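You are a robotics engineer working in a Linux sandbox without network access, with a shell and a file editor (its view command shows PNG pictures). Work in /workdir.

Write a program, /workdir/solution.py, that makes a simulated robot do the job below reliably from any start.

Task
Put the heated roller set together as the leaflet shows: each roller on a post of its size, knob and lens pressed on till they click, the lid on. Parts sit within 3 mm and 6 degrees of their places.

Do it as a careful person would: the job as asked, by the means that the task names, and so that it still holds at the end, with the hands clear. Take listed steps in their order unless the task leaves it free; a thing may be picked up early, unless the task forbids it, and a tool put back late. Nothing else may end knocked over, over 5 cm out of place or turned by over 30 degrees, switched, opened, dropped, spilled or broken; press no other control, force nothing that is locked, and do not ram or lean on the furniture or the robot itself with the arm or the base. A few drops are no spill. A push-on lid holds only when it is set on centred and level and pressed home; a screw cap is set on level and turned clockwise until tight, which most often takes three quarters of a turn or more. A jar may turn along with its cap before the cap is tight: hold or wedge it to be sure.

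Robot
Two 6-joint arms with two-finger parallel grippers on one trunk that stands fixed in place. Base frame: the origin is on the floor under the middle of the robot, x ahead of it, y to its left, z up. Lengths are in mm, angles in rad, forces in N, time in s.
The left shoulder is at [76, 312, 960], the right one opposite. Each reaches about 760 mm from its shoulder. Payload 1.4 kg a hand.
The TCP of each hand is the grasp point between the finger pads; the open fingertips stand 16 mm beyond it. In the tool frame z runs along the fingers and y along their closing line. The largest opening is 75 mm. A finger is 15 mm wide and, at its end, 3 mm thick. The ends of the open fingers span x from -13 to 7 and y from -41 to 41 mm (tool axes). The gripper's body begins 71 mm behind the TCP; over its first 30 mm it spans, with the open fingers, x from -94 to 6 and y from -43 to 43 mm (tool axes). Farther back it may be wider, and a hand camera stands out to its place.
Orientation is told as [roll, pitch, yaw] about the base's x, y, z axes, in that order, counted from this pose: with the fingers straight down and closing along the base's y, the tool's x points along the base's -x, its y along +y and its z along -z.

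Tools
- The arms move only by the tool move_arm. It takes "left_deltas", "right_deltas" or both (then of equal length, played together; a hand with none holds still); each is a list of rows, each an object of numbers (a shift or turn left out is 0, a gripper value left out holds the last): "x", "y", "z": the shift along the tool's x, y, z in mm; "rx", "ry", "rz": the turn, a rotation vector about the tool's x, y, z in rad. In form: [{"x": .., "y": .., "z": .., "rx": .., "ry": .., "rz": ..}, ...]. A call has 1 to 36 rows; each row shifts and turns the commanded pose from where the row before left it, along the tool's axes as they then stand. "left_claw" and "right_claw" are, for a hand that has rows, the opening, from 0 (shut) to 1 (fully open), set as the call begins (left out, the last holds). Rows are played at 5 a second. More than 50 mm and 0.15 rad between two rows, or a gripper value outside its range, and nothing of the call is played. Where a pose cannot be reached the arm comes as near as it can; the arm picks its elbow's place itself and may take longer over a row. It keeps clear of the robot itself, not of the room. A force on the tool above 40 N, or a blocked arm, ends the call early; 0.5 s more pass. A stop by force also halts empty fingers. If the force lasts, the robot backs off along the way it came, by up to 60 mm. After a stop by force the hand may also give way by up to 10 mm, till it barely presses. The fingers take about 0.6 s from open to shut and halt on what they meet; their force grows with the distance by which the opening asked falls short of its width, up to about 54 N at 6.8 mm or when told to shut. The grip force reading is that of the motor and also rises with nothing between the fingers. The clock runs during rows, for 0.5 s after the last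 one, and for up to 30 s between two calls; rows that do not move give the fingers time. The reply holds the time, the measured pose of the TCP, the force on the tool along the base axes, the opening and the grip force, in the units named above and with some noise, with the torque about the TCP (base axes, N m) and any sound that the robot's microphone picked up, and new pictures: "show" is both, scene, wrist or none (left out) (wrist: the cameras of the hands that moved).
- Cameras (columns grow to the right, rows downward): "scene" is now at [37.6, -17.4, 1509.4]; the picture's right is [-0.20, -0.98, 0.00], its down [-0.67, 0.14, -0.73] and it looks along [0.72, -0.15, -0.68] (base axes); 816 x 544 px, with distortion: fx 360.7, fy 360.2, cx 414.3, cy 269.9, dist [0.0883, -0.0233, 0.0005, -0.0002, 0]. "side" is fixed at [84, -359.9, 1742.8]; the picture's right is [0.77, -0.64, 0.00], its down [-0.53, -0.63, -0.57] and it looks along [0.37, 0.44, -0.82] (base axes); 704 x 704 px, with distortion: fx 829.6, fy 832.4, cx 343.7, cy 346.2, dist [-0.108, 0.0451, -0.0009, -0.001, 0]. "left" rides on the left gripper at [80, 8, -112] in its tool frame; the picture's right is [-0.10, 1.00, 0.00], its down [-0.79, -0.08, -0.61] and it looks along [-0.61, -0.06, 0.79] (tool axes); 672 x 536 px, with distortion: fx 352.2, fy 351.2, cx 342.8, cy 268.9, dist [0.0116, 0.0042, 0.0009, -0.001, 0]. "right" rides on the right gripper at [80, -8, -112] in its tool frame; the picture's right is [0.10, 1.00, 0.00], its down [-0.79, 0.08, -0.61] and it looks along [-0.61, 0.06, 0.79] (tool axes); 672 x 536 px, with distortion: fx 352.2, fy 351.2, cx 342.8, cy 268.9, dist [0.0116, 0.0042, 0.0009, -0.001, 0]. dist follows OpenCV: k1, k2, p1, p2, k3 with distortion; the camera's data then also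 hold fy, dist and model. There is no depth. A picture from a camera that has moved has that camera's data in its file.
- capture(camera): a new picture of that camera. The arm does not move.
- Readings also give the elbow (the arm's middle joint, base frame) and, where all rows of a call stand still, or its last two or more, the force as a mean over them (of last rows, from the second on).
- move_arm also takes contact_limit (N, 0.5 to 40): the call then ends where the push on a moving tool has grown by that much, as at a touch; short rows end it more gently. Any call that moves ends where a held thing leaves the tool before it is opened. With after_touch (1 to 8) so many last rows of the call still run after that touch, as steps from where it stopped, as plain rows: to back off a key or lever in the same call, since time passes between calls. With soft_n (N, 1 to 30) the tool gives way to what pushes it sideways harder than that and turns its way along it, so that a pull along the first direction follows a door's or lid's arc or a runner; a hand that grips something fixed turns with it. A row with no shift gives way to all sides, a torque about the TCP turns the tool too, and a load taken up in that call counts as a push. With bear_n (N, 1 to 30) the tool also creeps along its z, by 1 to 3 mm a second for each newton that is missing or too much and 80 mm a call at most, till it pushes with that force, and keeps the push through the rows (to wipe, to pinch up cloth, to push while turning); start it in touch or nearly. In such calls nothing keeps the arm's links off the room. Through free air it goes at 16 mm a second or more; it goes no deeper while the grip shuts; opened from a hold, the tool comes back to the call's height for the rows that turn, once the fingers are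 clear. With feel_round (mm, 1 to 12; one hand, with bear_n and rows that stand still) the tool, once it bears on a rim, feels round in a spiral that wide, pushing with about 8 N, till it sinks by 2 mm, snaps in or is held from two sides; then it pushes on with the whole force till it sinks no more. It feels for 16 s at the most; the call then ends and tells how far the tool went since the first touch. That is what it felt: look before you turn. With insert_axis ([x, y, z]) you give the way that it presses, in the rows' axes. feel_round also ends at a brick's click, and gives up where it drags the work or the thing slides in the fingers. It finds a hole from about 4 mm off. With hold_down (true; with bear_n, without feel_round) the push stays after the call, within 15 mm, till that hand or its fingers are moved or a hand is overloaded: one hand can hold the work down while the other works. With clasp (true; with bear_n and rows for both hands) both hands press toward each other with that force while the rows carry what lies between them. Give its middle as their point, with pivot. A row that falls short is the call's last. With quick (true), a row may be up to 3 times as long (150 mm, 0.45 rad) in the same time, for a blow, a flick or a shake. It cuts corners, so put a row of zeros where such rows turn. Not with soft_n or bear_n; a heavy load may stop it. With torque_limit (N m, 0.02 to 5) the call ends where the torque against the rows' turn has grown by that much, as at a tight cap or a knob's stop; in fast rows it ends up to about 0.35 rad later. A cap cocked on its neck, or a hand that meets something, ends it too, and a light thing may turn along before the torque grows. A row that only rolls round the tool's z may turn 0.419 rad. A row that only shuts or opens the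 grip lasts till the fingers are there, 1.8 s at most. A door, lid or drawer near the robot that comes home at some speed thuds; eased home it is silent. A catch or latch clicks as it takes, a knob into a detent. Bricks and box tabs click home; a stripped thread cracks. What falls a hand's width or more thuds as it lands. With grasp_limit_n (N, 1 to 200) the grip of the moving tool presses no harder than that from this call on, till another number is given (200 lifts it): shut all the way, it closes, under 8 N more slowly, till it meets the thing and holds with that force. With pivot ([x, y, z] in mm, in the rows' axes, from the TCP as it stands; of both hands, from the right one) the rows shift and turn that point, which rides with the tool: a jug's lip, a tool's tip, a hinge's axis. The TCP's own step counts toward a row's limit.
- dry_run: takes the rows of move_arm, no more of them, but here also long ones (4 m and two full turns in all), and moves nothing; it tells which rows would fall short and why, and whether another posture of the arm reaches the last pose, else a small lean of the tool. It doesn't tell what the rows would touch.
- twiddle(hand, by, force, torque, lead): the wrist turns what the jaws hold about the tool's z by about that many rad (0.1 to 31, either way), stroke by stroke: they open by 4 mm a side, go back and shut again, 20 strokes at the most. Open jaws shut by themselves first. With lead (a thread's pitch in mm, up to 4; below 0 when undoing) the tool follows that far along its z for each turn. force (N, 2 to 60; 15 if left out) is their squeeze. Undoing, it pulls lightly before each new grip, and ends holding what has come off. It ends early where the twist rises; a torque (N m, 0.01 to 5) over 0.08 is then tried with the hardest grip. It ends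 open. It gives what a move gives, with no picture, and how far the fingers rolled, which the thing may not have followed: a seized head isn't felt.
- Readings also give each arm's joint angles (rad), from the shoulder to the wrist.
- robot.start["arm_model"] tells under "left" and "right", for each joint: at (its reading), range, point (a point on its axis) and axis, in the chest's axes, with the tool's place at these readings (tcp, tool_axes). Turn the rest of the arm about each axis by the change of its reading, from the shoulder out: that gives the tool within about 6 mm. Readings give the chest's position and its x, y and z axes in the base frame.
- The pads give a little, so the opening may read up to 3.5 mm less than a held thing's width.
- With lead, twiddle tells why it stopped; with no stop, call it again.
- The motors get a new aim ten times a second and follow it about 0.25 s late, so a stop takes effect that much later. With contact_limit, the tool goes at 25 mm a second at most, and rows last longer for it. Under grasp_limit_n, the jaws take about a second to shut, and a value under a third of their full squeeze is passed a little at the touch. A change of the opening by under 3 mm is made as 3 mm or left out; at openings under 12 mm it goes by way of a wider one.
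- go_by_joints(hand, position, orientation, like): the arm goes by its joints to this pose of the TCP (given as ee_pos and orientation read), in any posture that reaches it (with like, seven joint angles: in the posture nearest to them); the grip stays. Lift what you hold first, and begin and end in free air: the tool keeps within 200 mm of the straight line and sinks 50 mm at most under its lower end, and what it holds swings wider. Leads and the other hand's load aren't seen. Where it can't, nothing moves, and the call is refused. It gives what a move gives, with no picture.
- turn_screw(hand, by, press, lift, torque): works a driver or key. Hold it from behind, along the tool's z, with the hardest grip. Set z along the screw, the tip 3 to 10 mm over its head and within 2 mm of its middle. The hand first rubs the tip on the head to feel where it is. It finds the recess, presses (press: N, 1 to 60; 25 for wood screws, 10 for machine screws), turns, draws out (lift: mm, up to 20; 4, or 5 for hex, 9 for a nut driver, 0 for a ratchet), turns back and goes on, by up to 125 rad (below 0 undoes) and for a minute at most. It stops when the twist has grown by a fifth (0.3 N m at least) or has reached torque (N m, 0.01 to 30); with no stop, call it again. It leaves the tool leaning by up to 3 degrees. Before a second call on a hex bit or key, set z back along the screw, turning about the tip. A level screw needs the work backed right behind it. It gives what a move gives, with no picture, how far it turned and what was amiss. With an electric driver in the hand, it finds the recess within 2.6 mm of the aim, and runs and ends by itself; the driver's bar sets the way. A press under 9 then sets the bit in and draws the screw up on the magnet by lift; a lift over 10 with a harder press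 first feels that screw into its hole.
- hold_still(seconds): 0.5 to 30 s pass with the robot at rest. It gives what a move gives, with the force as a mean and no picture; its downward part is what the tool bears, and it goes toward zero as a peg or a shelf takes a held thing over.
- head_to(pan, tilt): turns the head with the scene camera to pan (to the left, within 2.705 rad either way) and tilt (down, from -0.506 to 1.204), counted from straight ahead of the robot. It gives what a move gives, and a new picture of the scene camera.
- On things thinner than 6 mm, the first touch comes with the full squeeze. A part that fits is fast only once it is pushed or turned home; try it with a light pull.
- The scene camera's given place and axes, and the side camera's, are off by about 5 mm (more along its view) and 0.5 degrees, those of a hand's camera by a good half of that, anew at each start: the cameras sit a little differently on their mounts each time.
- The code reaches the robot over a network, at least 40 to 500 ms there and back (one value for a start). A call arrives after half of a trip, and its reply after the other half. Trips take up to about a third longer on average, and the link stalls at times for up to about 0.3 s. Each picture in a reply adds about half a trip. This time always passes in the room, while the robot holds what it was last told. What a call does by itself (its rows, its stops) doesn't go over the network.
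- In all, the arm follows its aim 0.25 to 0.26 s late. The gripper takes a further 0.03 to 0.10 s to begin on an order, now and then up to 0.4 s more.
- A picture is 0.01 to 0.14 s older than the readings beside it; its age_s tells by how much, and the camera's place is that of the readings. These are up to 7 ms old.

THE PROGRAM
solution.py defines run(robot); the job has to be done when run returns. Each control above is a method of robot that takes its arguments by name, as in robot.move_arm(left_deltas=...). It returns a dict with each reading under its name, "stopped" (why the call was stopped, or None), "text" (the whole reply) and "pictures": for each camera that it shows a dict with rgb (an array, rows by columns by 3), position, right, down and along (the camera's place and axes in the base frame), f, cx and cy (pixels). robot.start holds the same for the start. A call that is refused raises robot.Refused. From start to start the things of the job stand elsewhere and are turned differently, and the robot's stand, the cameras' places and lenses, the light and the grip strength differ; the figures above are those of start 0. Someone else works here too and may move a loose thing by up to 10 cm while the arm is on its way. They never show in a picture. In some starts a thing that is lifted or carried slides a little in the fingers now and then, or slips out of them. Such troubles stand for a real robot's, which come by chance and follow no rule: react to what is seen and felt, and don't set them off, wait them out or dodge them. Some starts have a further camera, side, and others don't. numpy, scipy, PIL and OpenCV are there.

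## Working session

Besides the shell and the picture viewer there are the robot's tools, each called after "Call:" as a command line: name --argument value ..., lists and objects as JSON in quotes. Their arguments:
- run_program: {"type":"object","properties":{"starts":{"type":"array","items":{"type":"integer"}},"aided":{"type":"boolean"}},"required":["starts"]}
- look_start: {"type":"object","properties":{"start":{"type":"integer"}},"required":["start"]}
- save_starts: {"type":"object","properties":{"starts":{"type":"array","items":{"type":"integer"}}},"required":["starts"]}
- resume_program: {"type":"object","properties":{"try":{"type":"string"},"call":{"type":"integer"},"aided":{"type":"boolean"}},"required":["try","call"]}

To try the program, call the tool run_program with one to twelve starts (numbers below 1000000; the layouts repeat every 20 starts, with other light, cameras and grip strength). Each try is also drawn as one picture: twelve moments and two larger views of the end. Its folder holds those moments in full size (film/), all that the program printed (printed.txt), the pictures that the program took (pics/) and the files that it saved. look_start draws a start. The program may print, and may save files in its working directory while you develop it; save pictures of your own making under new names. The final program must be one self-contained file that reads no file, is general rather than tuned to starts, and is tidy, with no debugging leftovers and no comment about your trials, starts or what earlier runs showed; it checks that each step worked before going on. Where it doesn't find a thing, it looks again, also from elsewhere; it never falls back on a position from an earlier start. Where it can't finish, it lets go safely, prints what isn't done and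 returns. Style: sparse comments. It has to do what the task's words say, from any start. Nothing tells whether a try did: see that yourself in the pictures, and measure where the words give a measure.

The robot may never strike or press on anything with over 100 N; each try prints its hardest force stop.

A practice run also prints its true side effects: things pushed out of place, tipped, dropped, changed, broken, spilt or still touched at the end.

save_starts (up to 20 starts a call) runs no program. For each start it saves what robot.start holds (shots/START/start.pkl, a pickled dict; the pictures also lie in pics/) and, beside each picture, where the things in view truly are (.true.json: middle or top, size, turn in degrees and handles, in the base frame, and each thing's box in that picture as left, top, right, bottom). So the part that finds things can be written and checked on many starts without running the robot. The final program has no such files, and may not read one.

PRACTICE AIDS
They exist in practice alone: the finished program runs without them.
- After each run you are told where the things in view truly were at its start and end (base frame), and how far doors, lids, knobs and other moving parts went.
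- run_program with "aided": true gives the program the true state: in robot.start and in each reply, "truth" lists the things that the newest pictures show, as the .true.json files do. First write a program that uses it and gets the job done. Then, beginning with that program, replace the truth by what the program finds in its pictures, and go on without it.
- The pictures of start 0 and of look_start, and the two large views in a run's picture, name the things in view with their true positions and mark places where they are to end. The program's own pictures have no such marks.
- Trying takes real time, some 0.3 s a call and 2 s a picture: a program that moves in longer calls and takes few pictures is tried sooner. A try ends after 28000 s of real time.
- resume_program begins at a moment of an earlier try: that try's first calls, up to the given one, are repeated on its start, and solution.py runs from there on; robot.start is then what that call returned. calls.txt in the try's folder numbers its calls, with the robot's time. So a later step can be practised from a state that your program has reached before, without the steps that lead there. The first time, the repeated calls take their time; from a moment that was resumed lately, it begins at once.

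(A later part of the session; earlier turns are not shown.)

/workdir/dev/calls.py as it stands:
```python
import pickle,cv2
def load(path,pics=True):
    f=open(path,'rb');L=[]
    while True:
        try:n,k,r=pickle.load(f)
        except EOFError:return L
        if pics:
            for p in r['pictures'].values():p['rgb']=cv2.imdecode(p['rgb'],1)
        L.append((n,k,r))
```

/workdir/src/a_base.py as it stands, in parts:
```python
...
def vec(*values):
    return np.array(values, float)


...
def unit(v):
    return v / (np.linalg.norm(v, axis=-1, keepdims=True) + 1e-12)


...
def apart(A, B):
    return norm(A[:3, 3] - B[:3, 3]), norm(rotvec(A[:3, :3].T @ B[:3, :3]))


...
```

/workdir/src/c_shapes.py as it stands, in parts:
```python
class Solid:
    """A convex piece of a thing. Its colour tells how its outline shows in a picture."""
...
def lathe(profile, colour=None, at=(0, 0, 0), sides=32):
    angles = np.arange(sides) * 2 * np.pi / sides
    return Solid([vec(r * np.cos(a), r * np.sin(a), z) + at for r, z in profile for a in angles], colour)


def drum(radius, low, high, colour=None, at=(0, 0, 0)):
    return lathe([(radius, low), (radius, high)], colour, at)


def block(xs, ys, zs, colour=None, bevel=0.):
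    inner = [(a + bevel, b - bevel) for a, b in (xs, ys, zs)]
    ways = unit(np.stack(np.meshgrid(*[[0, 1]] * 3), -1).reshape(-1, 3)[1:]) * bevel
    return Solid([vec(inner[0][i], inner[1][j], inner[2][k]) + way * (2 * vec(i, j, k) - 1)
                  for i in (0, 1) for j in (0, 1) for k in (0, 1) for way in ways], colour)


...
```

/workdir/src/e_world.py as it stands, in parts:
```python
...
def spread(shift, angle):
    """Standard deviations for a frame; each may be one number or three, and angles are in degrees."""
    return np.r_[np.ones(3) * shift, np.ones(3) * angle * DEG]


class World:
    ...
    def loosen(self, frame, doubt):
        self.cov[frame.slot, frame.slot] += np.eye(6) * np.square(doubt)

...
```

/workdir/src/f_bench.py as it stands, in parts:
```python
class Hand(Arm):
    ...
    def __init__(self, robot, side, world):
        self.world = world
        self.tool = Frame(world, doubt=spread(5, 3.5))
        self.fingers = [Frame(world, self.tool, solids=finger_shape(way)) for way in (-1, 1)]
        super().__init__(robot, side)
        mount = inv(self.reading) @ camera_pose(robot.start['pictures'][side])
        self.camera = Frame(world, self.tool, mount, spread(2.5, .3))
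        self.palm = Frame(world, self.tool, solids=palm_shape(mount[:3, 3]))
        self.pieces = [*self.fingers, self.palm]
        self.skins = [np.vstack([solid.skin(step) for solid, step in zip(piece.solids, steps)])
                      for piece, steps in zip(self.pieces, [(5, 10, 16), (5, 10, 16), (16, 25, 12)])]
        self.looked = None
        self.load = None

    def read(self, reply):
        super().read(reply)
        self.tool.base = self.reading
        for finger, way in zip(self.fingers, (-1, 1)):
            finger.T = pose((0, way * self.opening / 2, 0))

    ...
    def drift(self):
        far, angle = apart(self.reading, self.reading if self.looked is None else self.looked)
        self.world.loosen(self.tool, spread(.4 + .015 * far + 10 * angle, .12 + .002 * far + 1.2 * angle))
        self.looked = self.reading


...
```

View /workdir/v/a.jpg

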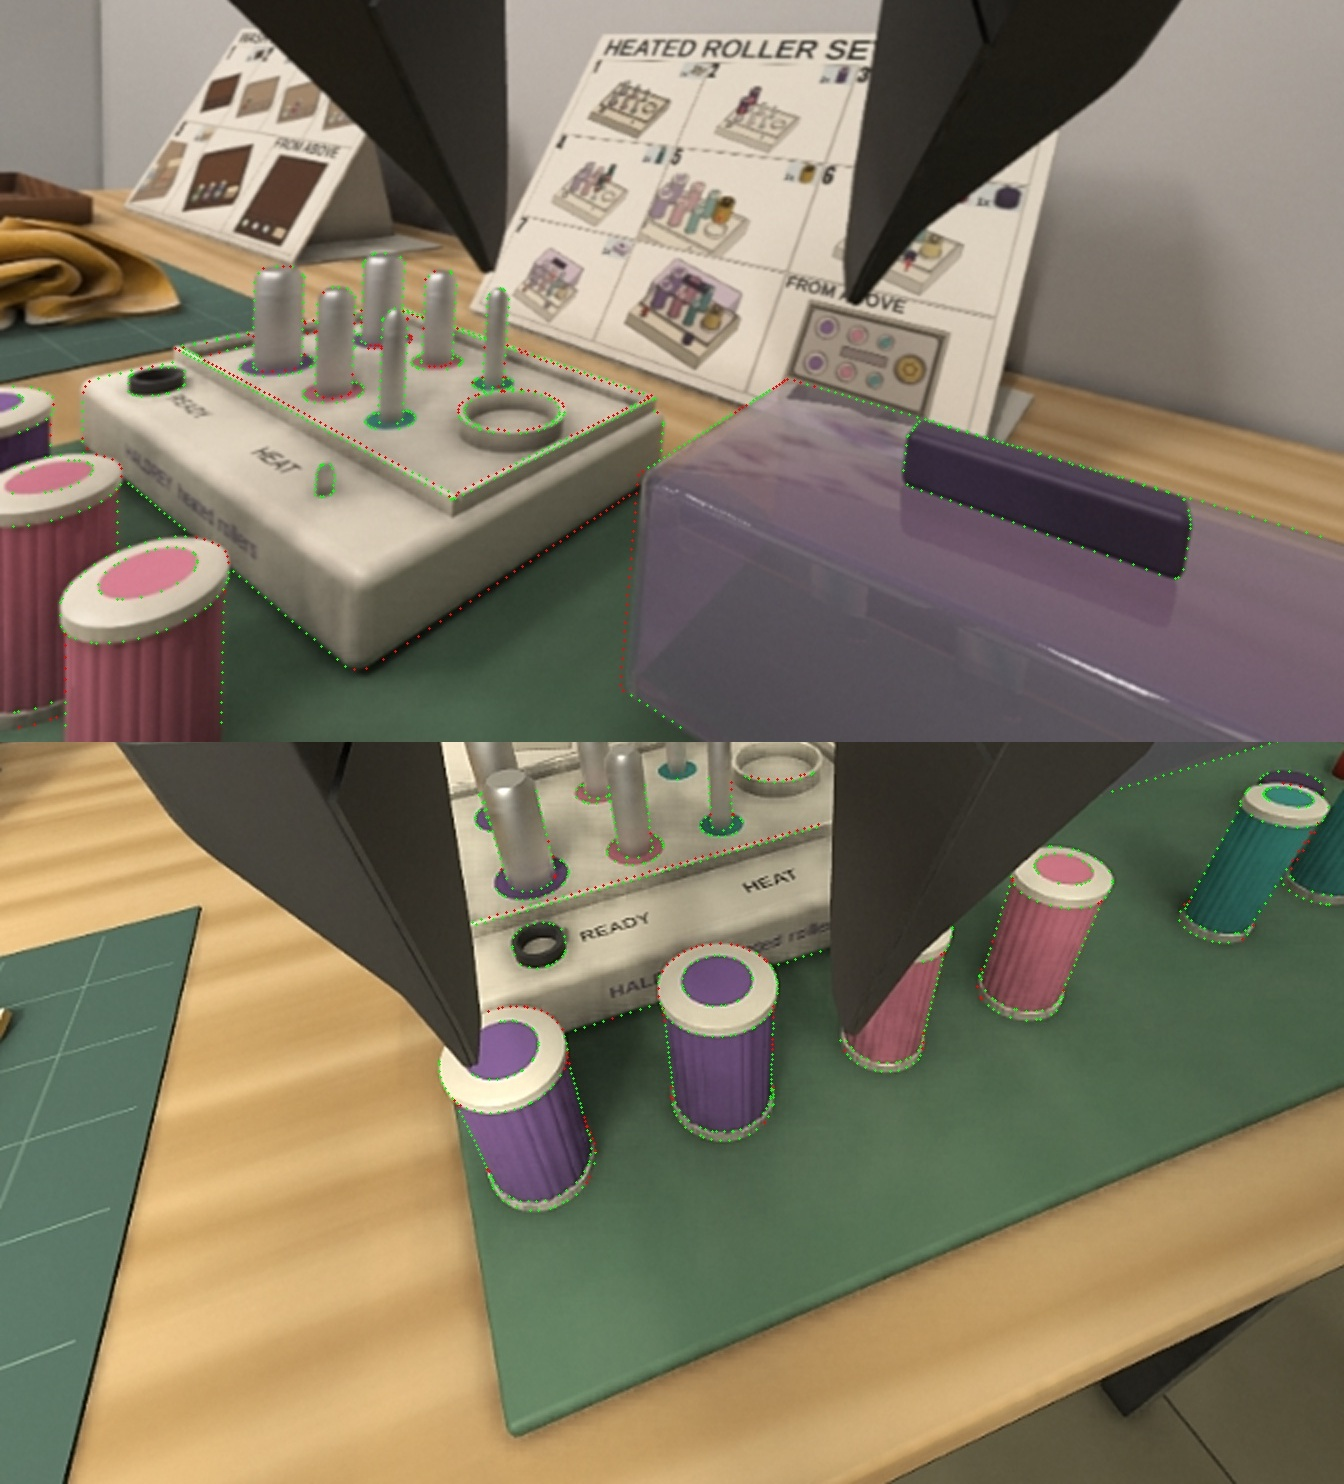

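```bash
cd /workdir/dev; python3 - <<'E'
from calls import load
C=load('../runs/009_start3/calls.pkl',False)
r=C[60][2];print({k:v for k,v in r.items() if not k.startswith(('left','right','truth','text'))});print(r['text'][:400])
for i,(n,k,r) in enumerate(C):
    for t in r.get('truth',[]) if isinstance(r.get('truth'),list) else r.get('truth',{}).get('things',[]):
        if 'heater' in t['name']:print(i,t['centre'],t['yaw'],end='; ')
E
cd ../src; python3 - <<'E'
s=open('c_shapes.py').read()
i=s.index('def block(')
s=s[:i]+'''def block(xs, ys, zs, colour=None, bevel=0., sunk=False):
    """A box with rounded edges; if sunk, those of its foot are sharp."""
    inner = [(a + bevel, b - bevel) for a, b in (sorted(xs), sorted(ys), (zs[0] - sunk * bevel, zs[1]))]
    ways = unit(vec(*itertools.product((0, 1), repeat=3))[1:]) * bevel
    corners = [vec(inner[0][i], inner[1][j], inner[2][k]) + way * (2 * vec(i, j, k) - 1)
               for i, j, k in itertools.product((0, 1), repeat=3) for way in ways]
    return Solid(np.maximum(corners, (-np.inf, -np.inf, zs[0])), colour)


# The set's measures. A thing's origin is the middle of its foot; the heater's x points away from its panel.
DECK, POST, RIM = 35.7, 49.8, 7.
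SIZES = {  # colour; radius of flange, body, cap mark, post and ring mark; the posts' y
    'large': ('purple', 19.05, 18.15, 11.3, 11., 16.9, 68.),
    'medium': ('pink', 15.55, 14.7, 9.2, 8., 13.4, 18.),
    'small': ('teal', 12.5, 11.65, 7.3, 5.1, 10.3, -26.)}
POST_ROWS = (46., -14.)
SOCKET, SHAFT, CUP_RING, LID_SEAT = vec(-65, 75, DECK), vec(-65, -60, DECK), vec(16, -70, DECK), vec(16, 0, DECK)


def heater_shape():
    solids = [block((-84, 84), (-110, 110), (0, DECK), None, 5), drum(10.4, 0, 5.8, 'black', SOCKET),
              lathe([(2.9, 0), (2.9, 7.3), (1.9, 9.8)], 'dark', SHAFT), drum(22.9, 0, 8.7, None, CUP_RING),
              drum(23.2, 8.9, 9, 'bright', CUP_RING), drum(20.7, 8.9, 9, 'hollow', CUP_RING)]
    for colour, _, _, _, post, mark, y in SIZES.values():
        for x in POST_ROWS:
            solids += [drum(mark, 0, .1, colour, (x, y, DECK)),
                       lathe([(post, 0), (post, POST - 4.1), (post - 3, POST)], 'any', (x, y, DECK))]
    for way in (-1, 1):
        for xs, ys in ((way * vec(59.9, 62.2), (-105.2, 105.2)), (vec(-62.2, 62.2), way * vec(102.9, 105.2))):
            solids += [block(LID_SEAT[0] + xs, ys, DECK + vec(0, RIM - .1)),
                       block(LID_SEAT[0] + xs, ys, DECK + vec(RIM - .1, RIM), 'bright')]
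    return solids


def roller_shape(size):
    colour, flange, body, mark = SIZES[size][:4]
    return [drum(body, 4.2, 57.6, colour), drum(mark, 62.7, 62.8, colour), drum(flange, 0, 4.2, 'white'),
            lathe([(flange, 57.6), (flange, 61), (flange - 1.7, 62.7)], 'white')]


def cup_shape():
    return [lathe([(17.2, 0), (19, 2.6), (19, 45)], 'yellow'), drum(12, 45, 53)]


def knob_shape():
    return [lathe([(12.7, 0), (12.7, 16.1), (10.9, 17.9)], 'violet')]


def lens_shape():
    return [lathe([(5.2, 0), (6.75, 4), (6.75, 13.6), (6, 16.2), (4.1, 18.3), (1.5, 19.4)], 'red')]


def lid_shape():
    return [block((-56.6, 56.6), (-99.7, 99.7), (0, 71.8), 'tint', 3.5, True),
            block((-7.9, 7.9), (-34.6, 34.6), (71.8, 89.5), 'dark', 2.5)]


def finger_shape(side):
    """In tool axes, from the inner face."""
    cuts = [[(x, side * y, z) for x in (7, far) for y in (0, thick)]
            for z, far, thick in ((16, -4, 2.8), (-15.5, -32, 8.2), (-53, -62, 24.5))]
    return [Solid(cuts[0] + cuts[1], 'dark'), Solid(cuts[1] + cuts[2]), block((-70, 8), (0, side * 32), (-80, -53))]


def palm_shape(camera):
    x, y, z = camera
    return [block((-94, 8), (-45, 45), (-101, -56)), block((-94, 15), (-45, 45), (-200, -101)),
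            block((x - 12, x + 24), (y - 15, y + 15), (z - 26, z + 10), None, 12),
            block((15, x), (y - 7, y + 7), (z - 18, z))]


'''
open('c_shapes.py','w').write(s)
s=open('f_bench.py').read()
s=s.replace("(16, 25, 12)])]","(16, 25, 10, 14)])]")
s=s.replace("""        far, angle = apart(self.reading, self.reading if self.looked is None else self.looked)
        self.world.loosen(self.tool, spread(.4 + .015 * far + 10 * angle, .12 + .002 * far + 1.2 * angle))
        self.looked = self.reading
""","""        \"\"\"The farther it has moved since, the less is known of the tool's error.\"\"\"
        far, angle = apart(self.reading, self.looked)
        play = min(far + 200 * angle + .1, 1)
        self.world.loosen(self.tool, spread(.5 * play + .015 * far + 10 * angle, .15 * play + .002 * far + 1.2 * angle))
        self.looked = self.reading
""").replace("self.looked = None\n        self.load = None","self.looked, self.load = self.reading, None\n        self.home = self.reading")
open('f_bench.py','w').write(s)
E
```

```text
{'stopped': 'stopped in row 22 (left hand): the arm was blocked; the commanded pose is now the measured one', 'clock': 152.2, 'chest position': [-0.3, 0.0, 960.1], 'chest axes': [[1.0, 0.0, 0.0001], [0.0, 1.0, 0.0], [-0.0001, 0.0, 1.0]], 'head pan, tilt': [-0.012, 0.941], 'heard': 'snap', 'stops so far': 2, 'stopped in row 22 (left hand)': 'the arm was blocked; the commanded pose is now the measured one', 'pictures': {}}
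clock: 152.2
left_ee_pos: [568.9, 107.4, 793.8]
left_orientation: [-0.147, -0.978, -0.295]
left_force: [-1.5, -0.1, 2.0]
left_mean force: [-3.05, 0.27, 17.86]
left_ft_torque: [0.05, 0.13, 0.0]
left_opening: 24.4
left_grasp_force: 54.3
left_joint angles: [0.323, 0.759, 0.0, 1.894, -0.49, 1.449, 0.016]
left_elbow: [251.0, 236.0, 1152.2]
right_ee_pos: [268.1, -451.4, 974.5]
right_orientation: [-0.007
1 [638.0, 160.0, 791.0] -90.0; 2 [638.0, 160.0, 791.0] -90.0; 3 [638.0, 160.0, 791.0] -90.0; 4 [638.0, 160.0, 791.0] -90.0; 5 [638.0, 160.0, 791.0] -90.0; 6 [638.0, 160.0, 791.0] -90.0; 7 [638.0, 160.0, 791.0] -90.0; 8 [638.0, 160.0, 791.0] -90.0; 9 [638.0, 160.0, 791.0] -90.0; 10 [638.0, 160.0, 791.0] -90.0; 11 [638.0, 160.0, 791.0] -90.0; 12 [638.0, 160.0, 791.0] -90.0; 13 [638.0, 160.0, 791.0] -90.0; 14 [638.0, 160.0, 791.0] -90.0; 15 [638.0, 160.0, 791.0] -90.0; 16 [638.0, 160.0, 791.0] -90.0; 17 [638.0, 160.0, 791.0] -90.0; 18 [638.0, 160.0, 791.0] -90.0; 19 [638.0, 160.0, 791.0] -90.0; 20 [638.0, 160.0, 791.0] -90.0; 21 [638.0, 160.0, 791.0] -90.0; 22 [638.0, 160.0, 791.0] -90.0; 23 [638.0, 160.0, 791.0] -90.0; 24 [638.0, 160.0, 791.0] -90.0; 25 [638.0, 160.0, 791.0] -90.0; 26 [638.0, 160.0, 791.0] -90.0; 27 [638.0, 160.0, 791.0] -90.0; 28 [638.0, 160.0, 791.0] -90.0; 29 [638.0, 160.0, 791.0] -90.0; 30 [638.0, 160.0, 791.0] -90.0; 31 [638.0, 160.0, 791.0] -90.0; 32 [638.0, 160.0, 791.0] -90.0; 33 [638.0, 160.0, 791.0] -90.0; 34 [638.0, 160.0, 791.0] -90.0; 35 [638.0, 160.0, 791.0] -90.0; 36 [638.0, 160.0, 791.0] -90.0; 37 [638.0, 160.0, 791.0] -90.0; 38 [638.0, 160.0, 791.0] -90.0; 39 [638.0, 160.0, 791.0] -90.0; 40 [638.0, 160.0, 791.0] -90.0; 41 [638.0, 160.0, 791.0] -90.0; 42 [638.0, 160.0, 791.0] -90.0; 43 [638.0, 160.0, 791.0] -90.0; 44 [638.0, 160.0, 791.0] -90.0; 45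 [638.0, 160.0, 791.0] -90.0; 46 [638.0, 160.0, 791.0] -90.0; 47 [638.0, 160.0, 791.0] -90.0; 48 [638.0, 160.0, 791.0] -90.0; 49 [638.0, 160.0, 791.0] -90.0; 50 [638.0, 160.0, 791.0] -90.0; 51 [638.0, 160.0, 791.0] -90.0; 52 [638.0, 160.0, 791.0] -90.0; 53 [638.0, 160.0, 791.0] -90.0; 54 [638.0, 160.0, 791.0] -90.0; 55 [638.0, 160.0, 791.0] -90.0; 56 [638.0, 160.0, 791.0] -90.0; 57 [638.0, 160.0, 791.0] -90.0; 58 [638.0, 160.0, 791.0] -90.0; 59 [638.0, 160.0, 791.0] -90.0; 60 [638.0, 160.0, 791.0] -90.0; 61 [638.0, 160.0, 791.0] -90.0; 62 [636.0, 160.0, 791.0] -91.0; 63 [636.0, 160.0, 791.0] -91.0; 64 [636.0, 160.0, 791.0] -91.0; 65 [636.0, 160.0, 791.0] -91.0; 
```

```bash
cd /workdir; ls; ls src dev runs; wc -l src/*; cat src/a_base.py src/b_arm.py
```

```text
__pycache__
dev
pics
runs
shots
solution.py
src
start0
v
dev:
ba.pkl
ba.py
ba2.pkl
ba2.py
cal.pkl
cal.py
calls.py
cam.py
col.py
e1.py
e2.py
eng.py
err.py
fing.py
idf.py
kin.py
m.py
mk.sh
mont.py
mv.py
o1.py
odd.py
off.py
rect.py
sfm.py
t1.py
t2.py
t3.py
t4.py
tracks.pkl
views.pkl

runs:
002_start1
003_start1
004_start1
005_start1
005_start3
006_start3
007_start3
008_start1
008_start3
009_start3
010_start0

src:
a_base.py
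b_arm.py
c_shapes.py
d_view.py
e_world.py
f_bench.py
g_job.py
z_dev.py
   94 src/a_base.py
  142 src/b_arm.py
  131 src/c_shapes.py
  162 src/d_view.py
  148 src/e_world.py
  191 src/f_bench.py
  148 src/g_job.py
   37 src/z_dev.py
 1053 total
"""Puts the heated roller set together in the leaflet's order. Lengths in mm, angles in rad."""
import itertools

import cv2
import numpy as np
from scipy.spatial import ConvexHull
from scipy.spatial.transform import Rotation

DEG = np.pi / 180
UP = np.array([0., 0., 1.])


class Trouble(Exception):
    """A step didn't work."""


def vec(*values):
    return np.array(values, float)


def norm(v):
    return float(np.linalg.norm(v))


def unit(v):
    return v / (np.linalg.norm(v, axis=-1, keepdims=True) + 1e-12)


def ramp(x, zero, one):
    return np.clip((x - zero) / (one - zero), 0, 1)


def turn(rotvec):
    return cv2.Rodrigues(np.asarray(rotvec, float))[0]


def rotvec(R):
    return Rotation.from_matrix(R).as_rotvec()


def swing(a, b):
    """The least rotation that takes direction a to b."""
    axis = np.cross(a, b)
    return turn(unit(axis) * np.arctan2(norm(axis), a @ b))


def pose(t=(0, 0, 0), R=np.eye(3)):
    T = np.eye(4)
    T[:3, :3], T[:3, 3] = R, t
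    return T


def upright(t, yaw=0.):
    return pose(t, turn(UP * yaw))


def inv(T):
    return pose(-T[:3, :3].T @ T[:3, 3], T[:3, :3].T)


def place(T, points):
    return points @ T[:3, :3].T + T[:3, 3]


def shifted(T, d):
    return pose(T[:3, 3] + d, T[:3, :3])


def between(A, B, s):
    w = rotvec(A[:3, :3].T @ B[:3, :3])
    return pose(A[:3, 3] + s * (B[:3, 3] - A[:3, 3]), A[:3, :3] @ turn(s * w))


def apart(A, B):
    return norm(A[:3, 3] - B[:3, 3]), norm(rotvec(A[:3, :3].T @ B[:3, :3]))


def adjoint(T):
    """Carries a small shift and turn from the frame T into the frame that T is given in."""
    A = np.zeros((6, 6))
    A[:3, :3] = A[3:, 3:] = T[:3, :3]
    A[:3, 3:] = np.cross(T[:3, 3], T[:3, :3].T).T
    return A


def heading(T):
    return np.arctan2(T[1, 0], T[0, 0])


def tool_axes(lean, azimuth, roll=0.):
    """Fingers down, then leaning away from the robot towards the azimuth."""
    return Rotation.from_euler('xyz', [roll, -lean, azimuth]).as_matrix() @ np.diag([-1., 1, -1])


class Arm:
    """Moves one arm in terms of its readings, and makes up for the friction in its joints."""
    JOINTS = [0, 1, 3, 4, 5, 6]
    STIFFNESS = vec(80, 80, 80, 15, 10, 10)
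    GRAIN = vec(1, 1, 1.5, 2, 2, 3) * 1e-3
    # How far each joint trails its command while it runs down and up.
    TRAIL = np.array([[-4, -26, -18, -12, -10, -8], [4, 27, 4, 14, 11, 8]]) * 1e-3

    def __init__(self, robot, side):
        self.robot, self.side = robot, side
        start = robot.start
        model = start['arm_model'][side]
        chest = pose(start['chest position'], np.array(start['chest axes']).T)
        self.zero = np.array(model['at'])[self.JOINTS]
        self.range = np.array(model['range'])[self.JOINTS]
        self.pivots = place(chest, np.array(model['point'])[self.JOINTS])
        self.axes = unit(np.array(model['axis'])[self.JOINTS] @ chest[:3, :3].T)
        self.rest = chest @ pose(model['tcp'], Rotation.from_matrix(np.array(model['tool_axes']).T).as_matrix())
        self.trail = self.TRAIL.copy()
        self.read(start)
        self.command = self.reading

    def forward(self, q):
        T, points, axes = np.eye(4), [], []
        for point, axis, angle in zip(self.pivots, self.axes, q - self.zero):
            points.append(place(T, point))
            axes.append(T[:3, :3] @ axis)
            R = turn(axis * angle)
            T = T @ pose(point - R @ point, R)
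        T = T @ self.rest
        return T, np.vstack([np.cross(axes, T[:3, 3] - points).T, np.transpose(axes)])

    def inverse(self, goal, q):
        """Joint angles for a pose, and by how much they miss it."""
        scale = vec(1, 1, 1, 200, 200, 200)
        for _ in range(25):
            T, J = self.forward(q)
            miss = scale * np.r_[goal[:3, 3] - T[:3, 3], rotvec(goal[:3, :3] @ T[:3, :3].T)]
            if norm(miss) < .02:
                break
            J = J * scale[:, None]
            step = np.linalg.solve(J.T @ J + 30 * np.eye(6), J.T @ miss)
            q = np.clip(q + step * min(1, .4 / abs(step).max()), *self.range.T)
        return q, norm(miss)

    def reaches(self, goal, bend=.75):
        q, miss = self.inverse(goal, vec(0, .7, 1.2, .5, 1.57, 0))
        room = np.minimum(q - self.range[:, 0], self.range[:, 1] - q)
        return miss < .5 and q[2] > bend and room.min() > .1

    def read(self, reply):
        get = lambda name: np.array(reply[f'{self.side}_{name}'], float)
        roll, pitch, yaw = get('orientation')
        self.reading = pose(get('ee_pos'), tool_axes(-pitch, yaw, roll))
        self.q = self.inverse(self.reading, get('joint angles')[self.JOINTS])[0]
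        self.force = get('mean force' if f'{self.side}_mean force' in reply else 'force')
        self.opening = float(get('opening'))

    def play(self, commands, rest=0, **options):
        rows = []
        for goal in commands:
            first = self.command
            far, angle = apart(first, goal)
            count = int(max(far / 45, angle / .14)) + 1
            for k in range(count):
                T = between(first, goal, (k + 1) / count)
                step = inv(self.command) @ T
                rows.append(dict(zip(('x', 'y', 'z', 'rx', 'ry', 'rz'), [*step[:3, 3], *rotvec(step[:3, :3])])))
                self.command = T
        rows += [{'x': 0.}] * rest
        while True:
            reply = self.robot.move_arm(**{self.side + '_deltas': rows[:36]}, **options)
            rows = rows[36:]
            self.read(reply)
            if reply['stopped']:
                self.command = self.reading
            if reply['stopped'] or not rows:
                return reply

    def lead(self):
        return self.inverse(self.command, self.q)[0] - self.q

    def move(self, *goals, step=22., rest=2, learn=True, **options):
        """Straight from goal to goal. Each joint's command leads it by its trail."""
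        first, path = self.reading, []
        for goal in goals:
            far, angle = apart(first, goal)
            count = int(max(far / step, angle * 300 / step)) + 1
            path += [between(first, goal, (k + 1) / count) for k in range(count)]
            first = goal
        q = before = turning = self.q
        lead, way, commands = self.lead(), np.zeros(6), []
        for T in path:
            q = self.inverse(T, q)[0]
            going = abs(q - turning) > self.GRAIN
            way = np.where(going, np.sign(q - turning), way)
            turning = np.where(going, q, turning)
            lead = np.where(way > 0, self.trail[1], np.where(way < 0, self.trail[0], lead))
            commands.append(self.forward(q + lead)[0])
        reply = self.play(commands, rest, **options)
        if learn and not reply['stopped']:
            self.learn(way, before)
        return reply

    def learn(self, way, before):
        lead = self.lead()
        for j in np.flatnonzero(way):
            end = int(way[j] > 0)
            if abs(self.q[j] - before[j]) > .002:
                self.trail[end, j] += .5 * (lead[j] - self.trail[end, j])
            else:
                self.trail[end, j] += .002 * way[j]
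        self.trail = np.clip(self.trail, self.TRAIL - .02, self.TRAIL + .02)

    def nudge(self, point, shift, **options):
        """Shifts a point that rides with the tool by a little: up or down with the shoulder, sideways with
        the wrist, whose short levers make the finest steps."""
        before, joints = self.q, [1, 3, 4] if shift[2] else [3, 4]
        J = self.forward(before)[1]
        J = (J[:3] + np.cross(J[3:].T, point - self.reading[:3, 3]).T)[:len(joints), joints]
        change = np.zeros(6)
        change[joints] = np.linalg.solve(J.T @ J + 300 * np.eye(len(joints)), J.T @ shift[:len(joints)])
        way = np.sign(change) * (abs(change) > .0015)
        lead = np.where(way > 0, self.trail[1], np.where(way < 0, self.trail[0], self.lead()))
        reply = self.play([self.forward(before + change * abs(way) + lead)[0]], 3, **options)
        self.learn(way, before)
        return reply

    def bear(self, force, rest=2, **options):
        """Sets the commands so far beyond where the arm stands that it pushes with this force."""
        lead = self.forward(self.q)[1][:3].T @ force / 1000 / self.STIFFNESS
        goal = self.forward(self.q + lead + self.trail.mean(0))[0]
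        count = int(apart(self.command, goal)[0] / 8) + 1
        return self.play([between(self.command, goal, (k + 1) / count) for k in range(count)], rest, **options)

    def claw(self, opening):
        return {self.side + '_claw': float(np.clip(opening / 75, 0, 1))}

    def grip(self, opening, rest=5, **options):
        return self.play([], rest, **self.claw(opening), **options)
```

```bash
cd /workdir; cat src/c_shapes.py src/d_view.py
```

```text
class Solid:
    """A convex piece of a thing. Its colour tells how its outline shows in a picture."""

    def __init__(self, corners, colour=None):
        self.corners, self.colour = np.array(corners, float), colour
        hull = ConvexHull(self.corners)
        self.planes = np.unique(hull.equations.round(4), axis=0)
        face, corner = np.nonzero(hull.neighbors > np.arange(len(hull.neighbors))[:, None])
        sides = hull.equations[np.c_[face, hull.neighbors[face, corner]]]
        ends = hull.simplices[face[:, None], (corner[:, None] + [1, 2]) % 3]
        sharp = (sides[:, 0, :3] * sides[:, 1, :3]).sum(1) < .9999
        self.sides, self.edges = sides[sharp], self.corners[ends[sharp]]
        self.middle = (self.corners.min(0) + self.corners.max(0)) / 2
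        self.radius = np.linalg.norm(self.corners - self.middle, axis=1).max()

    def outline(self, eye, step):
        """Points on the outline as seen from the eye, their tangents and their ways out."""
        facing = self.sides[..., :3] @ eye + self.sides[..., 3] > 0
        rim = facing[:, 0] != facing[:, 1]
        first, along = self.edges[rim, 0], self.edges[rim, 1] - self.edges[rim, 0]
        length = np.linalg.norm(along, axis=1)
        run = np.cumsum(length)
        marks = np.arange(step / 2, length.sum(), step)
        k = np.searchsorted(run, marks)
        points = first[k] + along[k] * (1 - (run[k] - marks) / length[k])[:, None]
        return points, unit(along[k]), unit(points - self.middle)

    def hides(self, points, eye, margin):
        ray = points - eye
        share = np.clip(ray @ (self.middle - eye) / (ray * ray).sum(1), 0, 1)
        near = np.linalg.norm(eye + share[:, None] * ray - self.middle, axis=1) < self.radius + 2
        start = self.planes[:, :3] @ eye + self.planes[:, 3] - margin[near, None]
        slope = ray[near] @ self.planes[:, :3].T + 1e-12
        meet = -start / slope
        enter = np.where(slope < 0, meet, 0).max(1, initial=0)
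        leave = np.where(slope > 0, meet, 1).min(1, initial=1)
        near[near] = (leave > enter) & (enter > 0)
        return near

    def gap(self, points):
        return (points @ self.planes[:, :3].T + self.planes[:, 3]).max(1)

    def skin(self, step):
        """Points all over the surface."""
        axes = [np.linspace(a, b, int((b - a) / step) + 2) for a, b in zip(self.corners.min(0), self.corners.max(0))]
        grid = np.stack(np.meshgrid(*axes), -1).reshape(-1, 3)
        gap = self.gap(grid)
        ridges = [np.linspace(a, b, int(norm(b - a) / step) + 2) for a, b in self.edges]
        return np.unique(np.vstack([grid[(gap < .1) & (gap > -step / 2)], *ridges]).round(1), axis=0)


def lathe(profile, colour=None, at=(0, 0, 0), sides=32):
    angles = np.arange(sides) * 2 * np.pi / sides
    return Solid([vec(r * np.cos(a), r * np.sin(a), z) + at for r, z in profile for a in angles], colour)


def drum(radius, low, high, colour=None, at=(0, 0, 0)):
    return lathe([(radius, low), (radius, high)], colour, at)


def block(xs, ys, zs, colour=None, bevel=0., sunk=False):
    """A box with rounded edges; if sunk, those of its foot are sharp."""
    inner = [(a + bevel, b - bevel) for a, b in (sorted(xs), sorted(ys), (zs[0] - sunk * bevel, zs[1]))]
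    ways = unit(vec(*itertools.product((0, 1), repeat=3))[1:]) * bevel
    corners = [vec(inner[0][i], inner[1][j], inner[2][k]) + way * (2 * vec(i, j, k) - 1)
               for i, j, k in itertools.product((0, 1), repeat=3) for way in ways]
    return Solid(np.maximum(corners, (-np.inf, -np.inf, zs[0])), colour)


# The set's measures. A thing's origin is the middle of its foot; the heater's x points away from its panel.
DECK, POST, RIM = 35.7, 49.8, 7.
SIZES = {  # colour; radius of flange, body, cap mark, post and ring mark; the posts' y
    'large': ('purple', 19.05, 18.15, 11.3, 11., 16.9, 68.),
    'medium': ('pink', 15.55, 14.7, 9.2, 8., 13.4, 18.),
    'small': ('teal', 12.5, 11.65, 7.3, 5.1, 10.3, -26.)}
POST_ROWS = (46., -14.)
SOCKET, SHAFT, CUP_RING, LID_SEAT = vec(-65, 75, DECK), vec(-65, -60, DECK), vec(16, -70, DECK), vec(16, 0, DECK)


def heater_shape():
    solids = [block((-84, 84), (-110, 110), (0, DECK), None, 5), drum(10.4, 0, 5.8, 'black', SOCKET),
              lathe([(2.9, 0), (2.9, 7.3), (1.9, 9.8)], 'dark', SHAFT), drum(22.9, 0, 8.7, None, CUP_RING),
              drum(23.2, 8.9, 9, 'bright', CUP_RING), drum(20.7, 8.9, 9, 'hollow', CUP_RING)]
    for colour, _, _, _, post, mark, y in SIZES.values():
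        for x in POST_ROWS:
            solids += [drum(mark, 0, .1, colour, (x, y, DECK)),
                       lathe([(post, 0), (post, POST - 4.1), (post - 3, POST)], 'any', (x, y, DECK))]
    for way in (-1, 1):
        for xs, ys in ((way * vec(59.9, 62.2), (-105.2, 105.2)), (vec(-62.2, 62.2), way * vec(102.9, 105.2))):
            solids += [block(LID_SEAT[0] + xs, ys, DECK + vec(0, RIM - .1)),
                       block(LID_SEAT[0] + xs, ys, DECK + vec(RIM - .1, RIM), 'bright')]
    return solids


def roller_shape(size):
    colour, flange, body, mark = SIZES[size][:4]
    return [drum(body, 4.2, 57.6, colour), drum(mark, 62.7, 62.8, colour), drum(flange, 0, 4.2, 'white'),
            lathe([(flange, 57.6), (flange, 61), (flange - 1.7, 62.7)], 'white')]


def cup_shape():
    return [lathe([(17.2, 0), (19, 2.6), (19, 45)], 'yellow'), drum(12, 45, 53)]


def knob_shape():
    return [lathe([(12.7, 0), (12.7, 16.1), (10.9, 17.9)], 'violet')]


def lens_shape():
    return [lathe([(5.2, 0), (6.75, 4), (6.75, 13.6), (6, 16.2), (4.1, 18.3), (1.5, 19.4)], 'red')]


def lid_shape():
    return [block((-56.6, 56.6), (-99.7, 99.7), (0, 71.8), 'tint', 3.5, True),
            block((-7.9, 7.9), (-34.6, 34.6), (71.8, 89.5), 'dark', 2.5)]


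def finger_shape(side):
    """In tool axes, from the inner face."""
    cuts = [[(x, side * y, z) for x in (7, far) for y in (0, thick)]
            for z, far, thick in ((16, -4, 2.8), (-15.5, -32, 8.2), (-53, -62, 24.5))]
    return [Solid(cuts[0] + cuts[1], 'dark'), Solid(cuts[1] + cuts[2]), block((-70, 8), (0, side * 32), (-80, -53))]


def palm_shape(camera):
    x, y, z = camera
    return [block((-94, 8), (-45, 45), (-101, -56)), block((-94, 15), (-45, 45), (-200, -101)),
            block((x - 12, x + 24), (y - 15, y + 15), (z - 26, z + 10), None, 12),
            block((15, x), (y - 7, y + 7), (z - 18, z))]


HUES = {  # hue, half its width, and the saturations between which it comes to count
    'purple': (260, 28, .2, .3), 'pink': (338, 17, .2, .3), 'teal': (177, 16, .3, .42), 'yellow': (43, 9, .52, .64),
    'red': (2, 16, .55, .7), 'violet': (262, 55, .07, .13)}
LIGHTER = {'dark': -1, 'hollow': -1, 'bright': 1}
FAINT = ['any', 'bright', 'hollow']


def member(rgb, colour):
    """How much each white-balanced pixel is of this colour, from 0 to 1."""
    hsv = cv2.cvtColor(np.ascontiguousarray(rgb, np.float32).reshape(1, -1, 3), cv2.COLOR_RGB2HSV)
    hue, sat, value = hsv[0].T.reshape(3, *rgb.shape[:-1])
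    if colour == 'tint':
        return ramp(rgb @ np.float32([.35, -1, .65]) / (rgb.mean(-1) + .03), -.2, .2)
    if colour == 'white':
        return ramp(sat, .27, .15) * ramp(value, .3, .45)
    if colour == 'black':
        return ramp(value, .42, .3) * ramp(sat, .3, .2)
    middle, width, pale, full = HUES[colour]
    off = abs((hue - middle + 180) % 360 - 180)
    return ramp(off, width * 1.25, width * .75) * ramp(sat, pale, full) * ramp(value, .06, .12)


def camera_pose(picture):
    U, _, V = np.linalg.svd(np.array([picture['right'], picture['down'], picture['along']], float).T)
    return pose(picture['position'], U @ V)


class View:
    """A picture, with the frame of the camera that took it."""

    def __init__(self, picture, camera):
        self.camera = camera
        self.focal = vec(picture['f'], picture.get('fy', picture['f']))
        self.centre = vec(picture['cx'], picture['cy'])
        self.dist = vec(*picture.get('dist', [0] * 5))
        rgb = picture['rgb']
        self.size = vec(*rgb.shape[1::-1])
        small = cv2.resize(rgb, None, fx=.25, fy=.25, interpolation=cv2.INTER_AREA).reshape(-1, 3) + np.float32(1)
        low, high = small.min(1), small.max(1)
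        grey = (low > .62 * high) & (high < 250)
        white = np.median(small[grey & (low >= np.percentile(low[grey], 88))], 0)
        camera.casts.append(white / white[1])
        white = np.median(camera.casts, 0) * max(white[1], 150)
        self.image = cv2.GaussianBlur((rgb / white).astype(np.float32), (0, 0), .7)
        self.maps = {}

    def project(self, points):
        local = place(inv(self.camera.pose), points)
        x, y = np.moveaxis(local[..., :2] / np.maximum(local[..., 2:], 1), -1, 0)
        r = np.minimum(x * x + y * y, 2)
        k1, k2, p1, p2, k3 = self.dist
        gain = 1 + r * (k1 + r * (k2 + r * k3))
        bent = [x * gain + 2 * p1 * x * y + p2 * (r + 2 * x * x), y * gain + 2 * p2 * x * y + p1 * (r + 2 * y * y)]
        return np.stack(bent, -1) * self.focal + self.centre

    def rays(self, pixels):
        flat = ((pixels - self.centre) / self.focal).reshape(-1, 1, 2)
        flat = cv2.undistortPoints(flat, np.eye(3), self.dist)[:, 0]
        return np.c_[flat, np.ones(len(flat))] @ self.camera.pose[:3, :3].T

    def shows(self, pixels, border=5):
        return ((pixels > border) & (pixels < self.size - border - 1)).all(-1)

    def share(self, colour):
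        if colour not in self.maps:
            self.maps[colour] = member(self.image, colour).astype(np.float32)
        return self.maps[colour]

    def blobs(self, colour, least=6):
        """The rays to the patches of a colour, the largest first."""
        mask = cv2.morphologyEx(np.uint8(self.share(colour) > .5), cv2.MORPH_OPEN, np.ones((2, 2)))
        _, _, stats, middles = cv2.connectedComponentsWithStats(mask)
        order = [k for k in 1 + np.argsort(-stats[1:, 4]) if stats[k, 4] >= least][:12]
        return self.rays(middles[order] - .5) if order else np.zeros((0, 3))

    def sample(self, image, pixels):
        return cv2.remap(image, pixels.astype(np.float32), None, cv2.INTER_LINEAR)

    def likeness(self, edges, moves, depth):
        """For each move of the edges: how far their colours then lie inside them and not outside."""
        points = np.einsum('mij,nj->mni', moves[:, :3, :3], edges.points) + moves[:, None, :3, 3]
        pixels = self.project(points)
        across = edges.normals * np.maximum(depth * edges.scale, 1.3)[:, None]
        total = np.zeros(len(moves))
        for colour in set(edges.colours):
            these, share = edges.colours == colour, self.share(colour)
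            inside = self.sample(share, pixels[:, these] - across[these])
            outside = self.sample(share, pixels[:, these] + across[these])
            total += (inside * (1 - outside)).sum(1)
        return total

    def seek(self, edges, reach):
        """Searches across each edge for the step that its colour makes; gives its offset and its weight."""
        steps = np.arange(-np.ceil(reach.max()) - 3, np.ceil(reach.max()) + 3.1, .5)
        pixels = edges.pixels[:, None] + steps[:, None] * edges.normals[:, None]
        aside = 1.2 * edges.normals[:, None, ::-1] * [1, -1]
        line = sum(self.sample(self.image, pixels + k * aside) for k in (-1, 0, 1)) / 3
        slope = np.linalg.norm(line[:, 2:] - line[:, :-2], axis=2)
        inside, outside, steps = line[:, 1:-9], line[:, 9:-1], steps[5:-5]
        before, here, after = slope[:, 3:-5], slope[:, 4:-4], slope[:, 5:-3]
        light_in, light_out = inside.mean(2), outside.mean(2)
        contrast = here / (light_in + light_out + .15)
        score = (here >= before) * (here > after) * (contrast > .015) * contrast / (contrast + .05)
        score *= self.shows(pixels[:, 5:-5], 3) * (abs(steps) <= reach[:, None])
        for colour in set(edges.colours) - {'any'}:
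            these = edges.colours == colour
            if colour in LIGHTER:
                score[these] *= ramp(LIGHTER[colour] * (light_in - light_out) / (light_in + light_out + .01), .01, .08)[these]
            else:
                score[these] *= ramp(member(inside[these], colour) - member(outside[these], colour), .05, .5)
        best = (score * np.exp(-1.4 * (steps / reach[:, None]) ** 2)).argmax(1)
        at = np.arange(len(best)), best
        bend = np.minimum(before[at] - 2 * here[at] + after[at], -1e-6)
        return steps[best] + np.clip(.25 * (before[at] - after[at]) / bend, -.5, .5), score[at]


class Edges:
    """The points of some things' outlines that a view should show."""

    def __init__(self, view, things, others=(), spacing=4.):
        eye = view.camera.pose[:3, 3]
        poses = {thing: thing.pose for thing in (*things, *others)}
        rows, solids = [np.zeros((0, 11))], []
        for k, thing in enumerate(things):
            T = poses[thing]
            local = place(inv(T), eye)
            for solid in thing.solids:
                if solid.colour:
                    step = spacing * norm(solid.middle - local) / view.focal[0]
                    points, along, out = solid.outline(local, min(step, solid.radius / 3))
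                    rows.append(np.c_[place(T, points), along @ T[:3, :3].T, out @ T[:3, :3].T,
                                      np.tile([k, len(solids)], (len(points), 1))])
                    solids.append(solid)
        rows = np.vstack(rows)
        self.whole = np.bincount(rows[:, 9].astype(int), minlength=len(things))
        depth = place(inv(view.camera.pose), rows[:, :3])[:, 2]
        rows = rows[(depth > 25) & view.shows(view.project(rows[:, :3]))]
        for thing, T in poses.items():
            local, points = place(inv(T), eye), place(inv(T), rows[:, :3])
            own = rows[:, 9] == (things.index(thing) if thing in things else -1)
            margin, hidden = np.where(own, -.3, 1.), np.zeros(len(rows), bool)
            for solid in thing.solids:
                hidden |= solid.hides(points, local, margin)
            rows = rows[~hidden]
        self.points, self.owner = rows[:, :3], rows[:, 9].astype(int)
        self.solids = rows[:, 10].astype(int)
        self.colours = np.array([solid.colour for solid in solids], 'U6')[self.solids]
        self.pixels = view.project(self.points)
        self.scale = view.focal[0] / np.linalg.norm(self.points - eye, axis=1)
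        normals = unit(view.project(self.points + .1 * rows[:, 3:6]) - self.pixels)[:, ::-1] * [1, -1]
        out = view.project(self.points + .1 * rows[:, 6:9]) - self.pixels
        self.normals = normals * np.sign((out * normals).sum(1))[:, None]

    def keep(self, these):
        for name in ('points', 'owner', 'solids', 'colours', 'pixels', 'scale', 'normals'):
            setattr(self, name, getattr(self, name)[these])
        return self

    def tinted(self):
        return self.keep(np.isin(self.colours, [*HUES, 'tint']))
```

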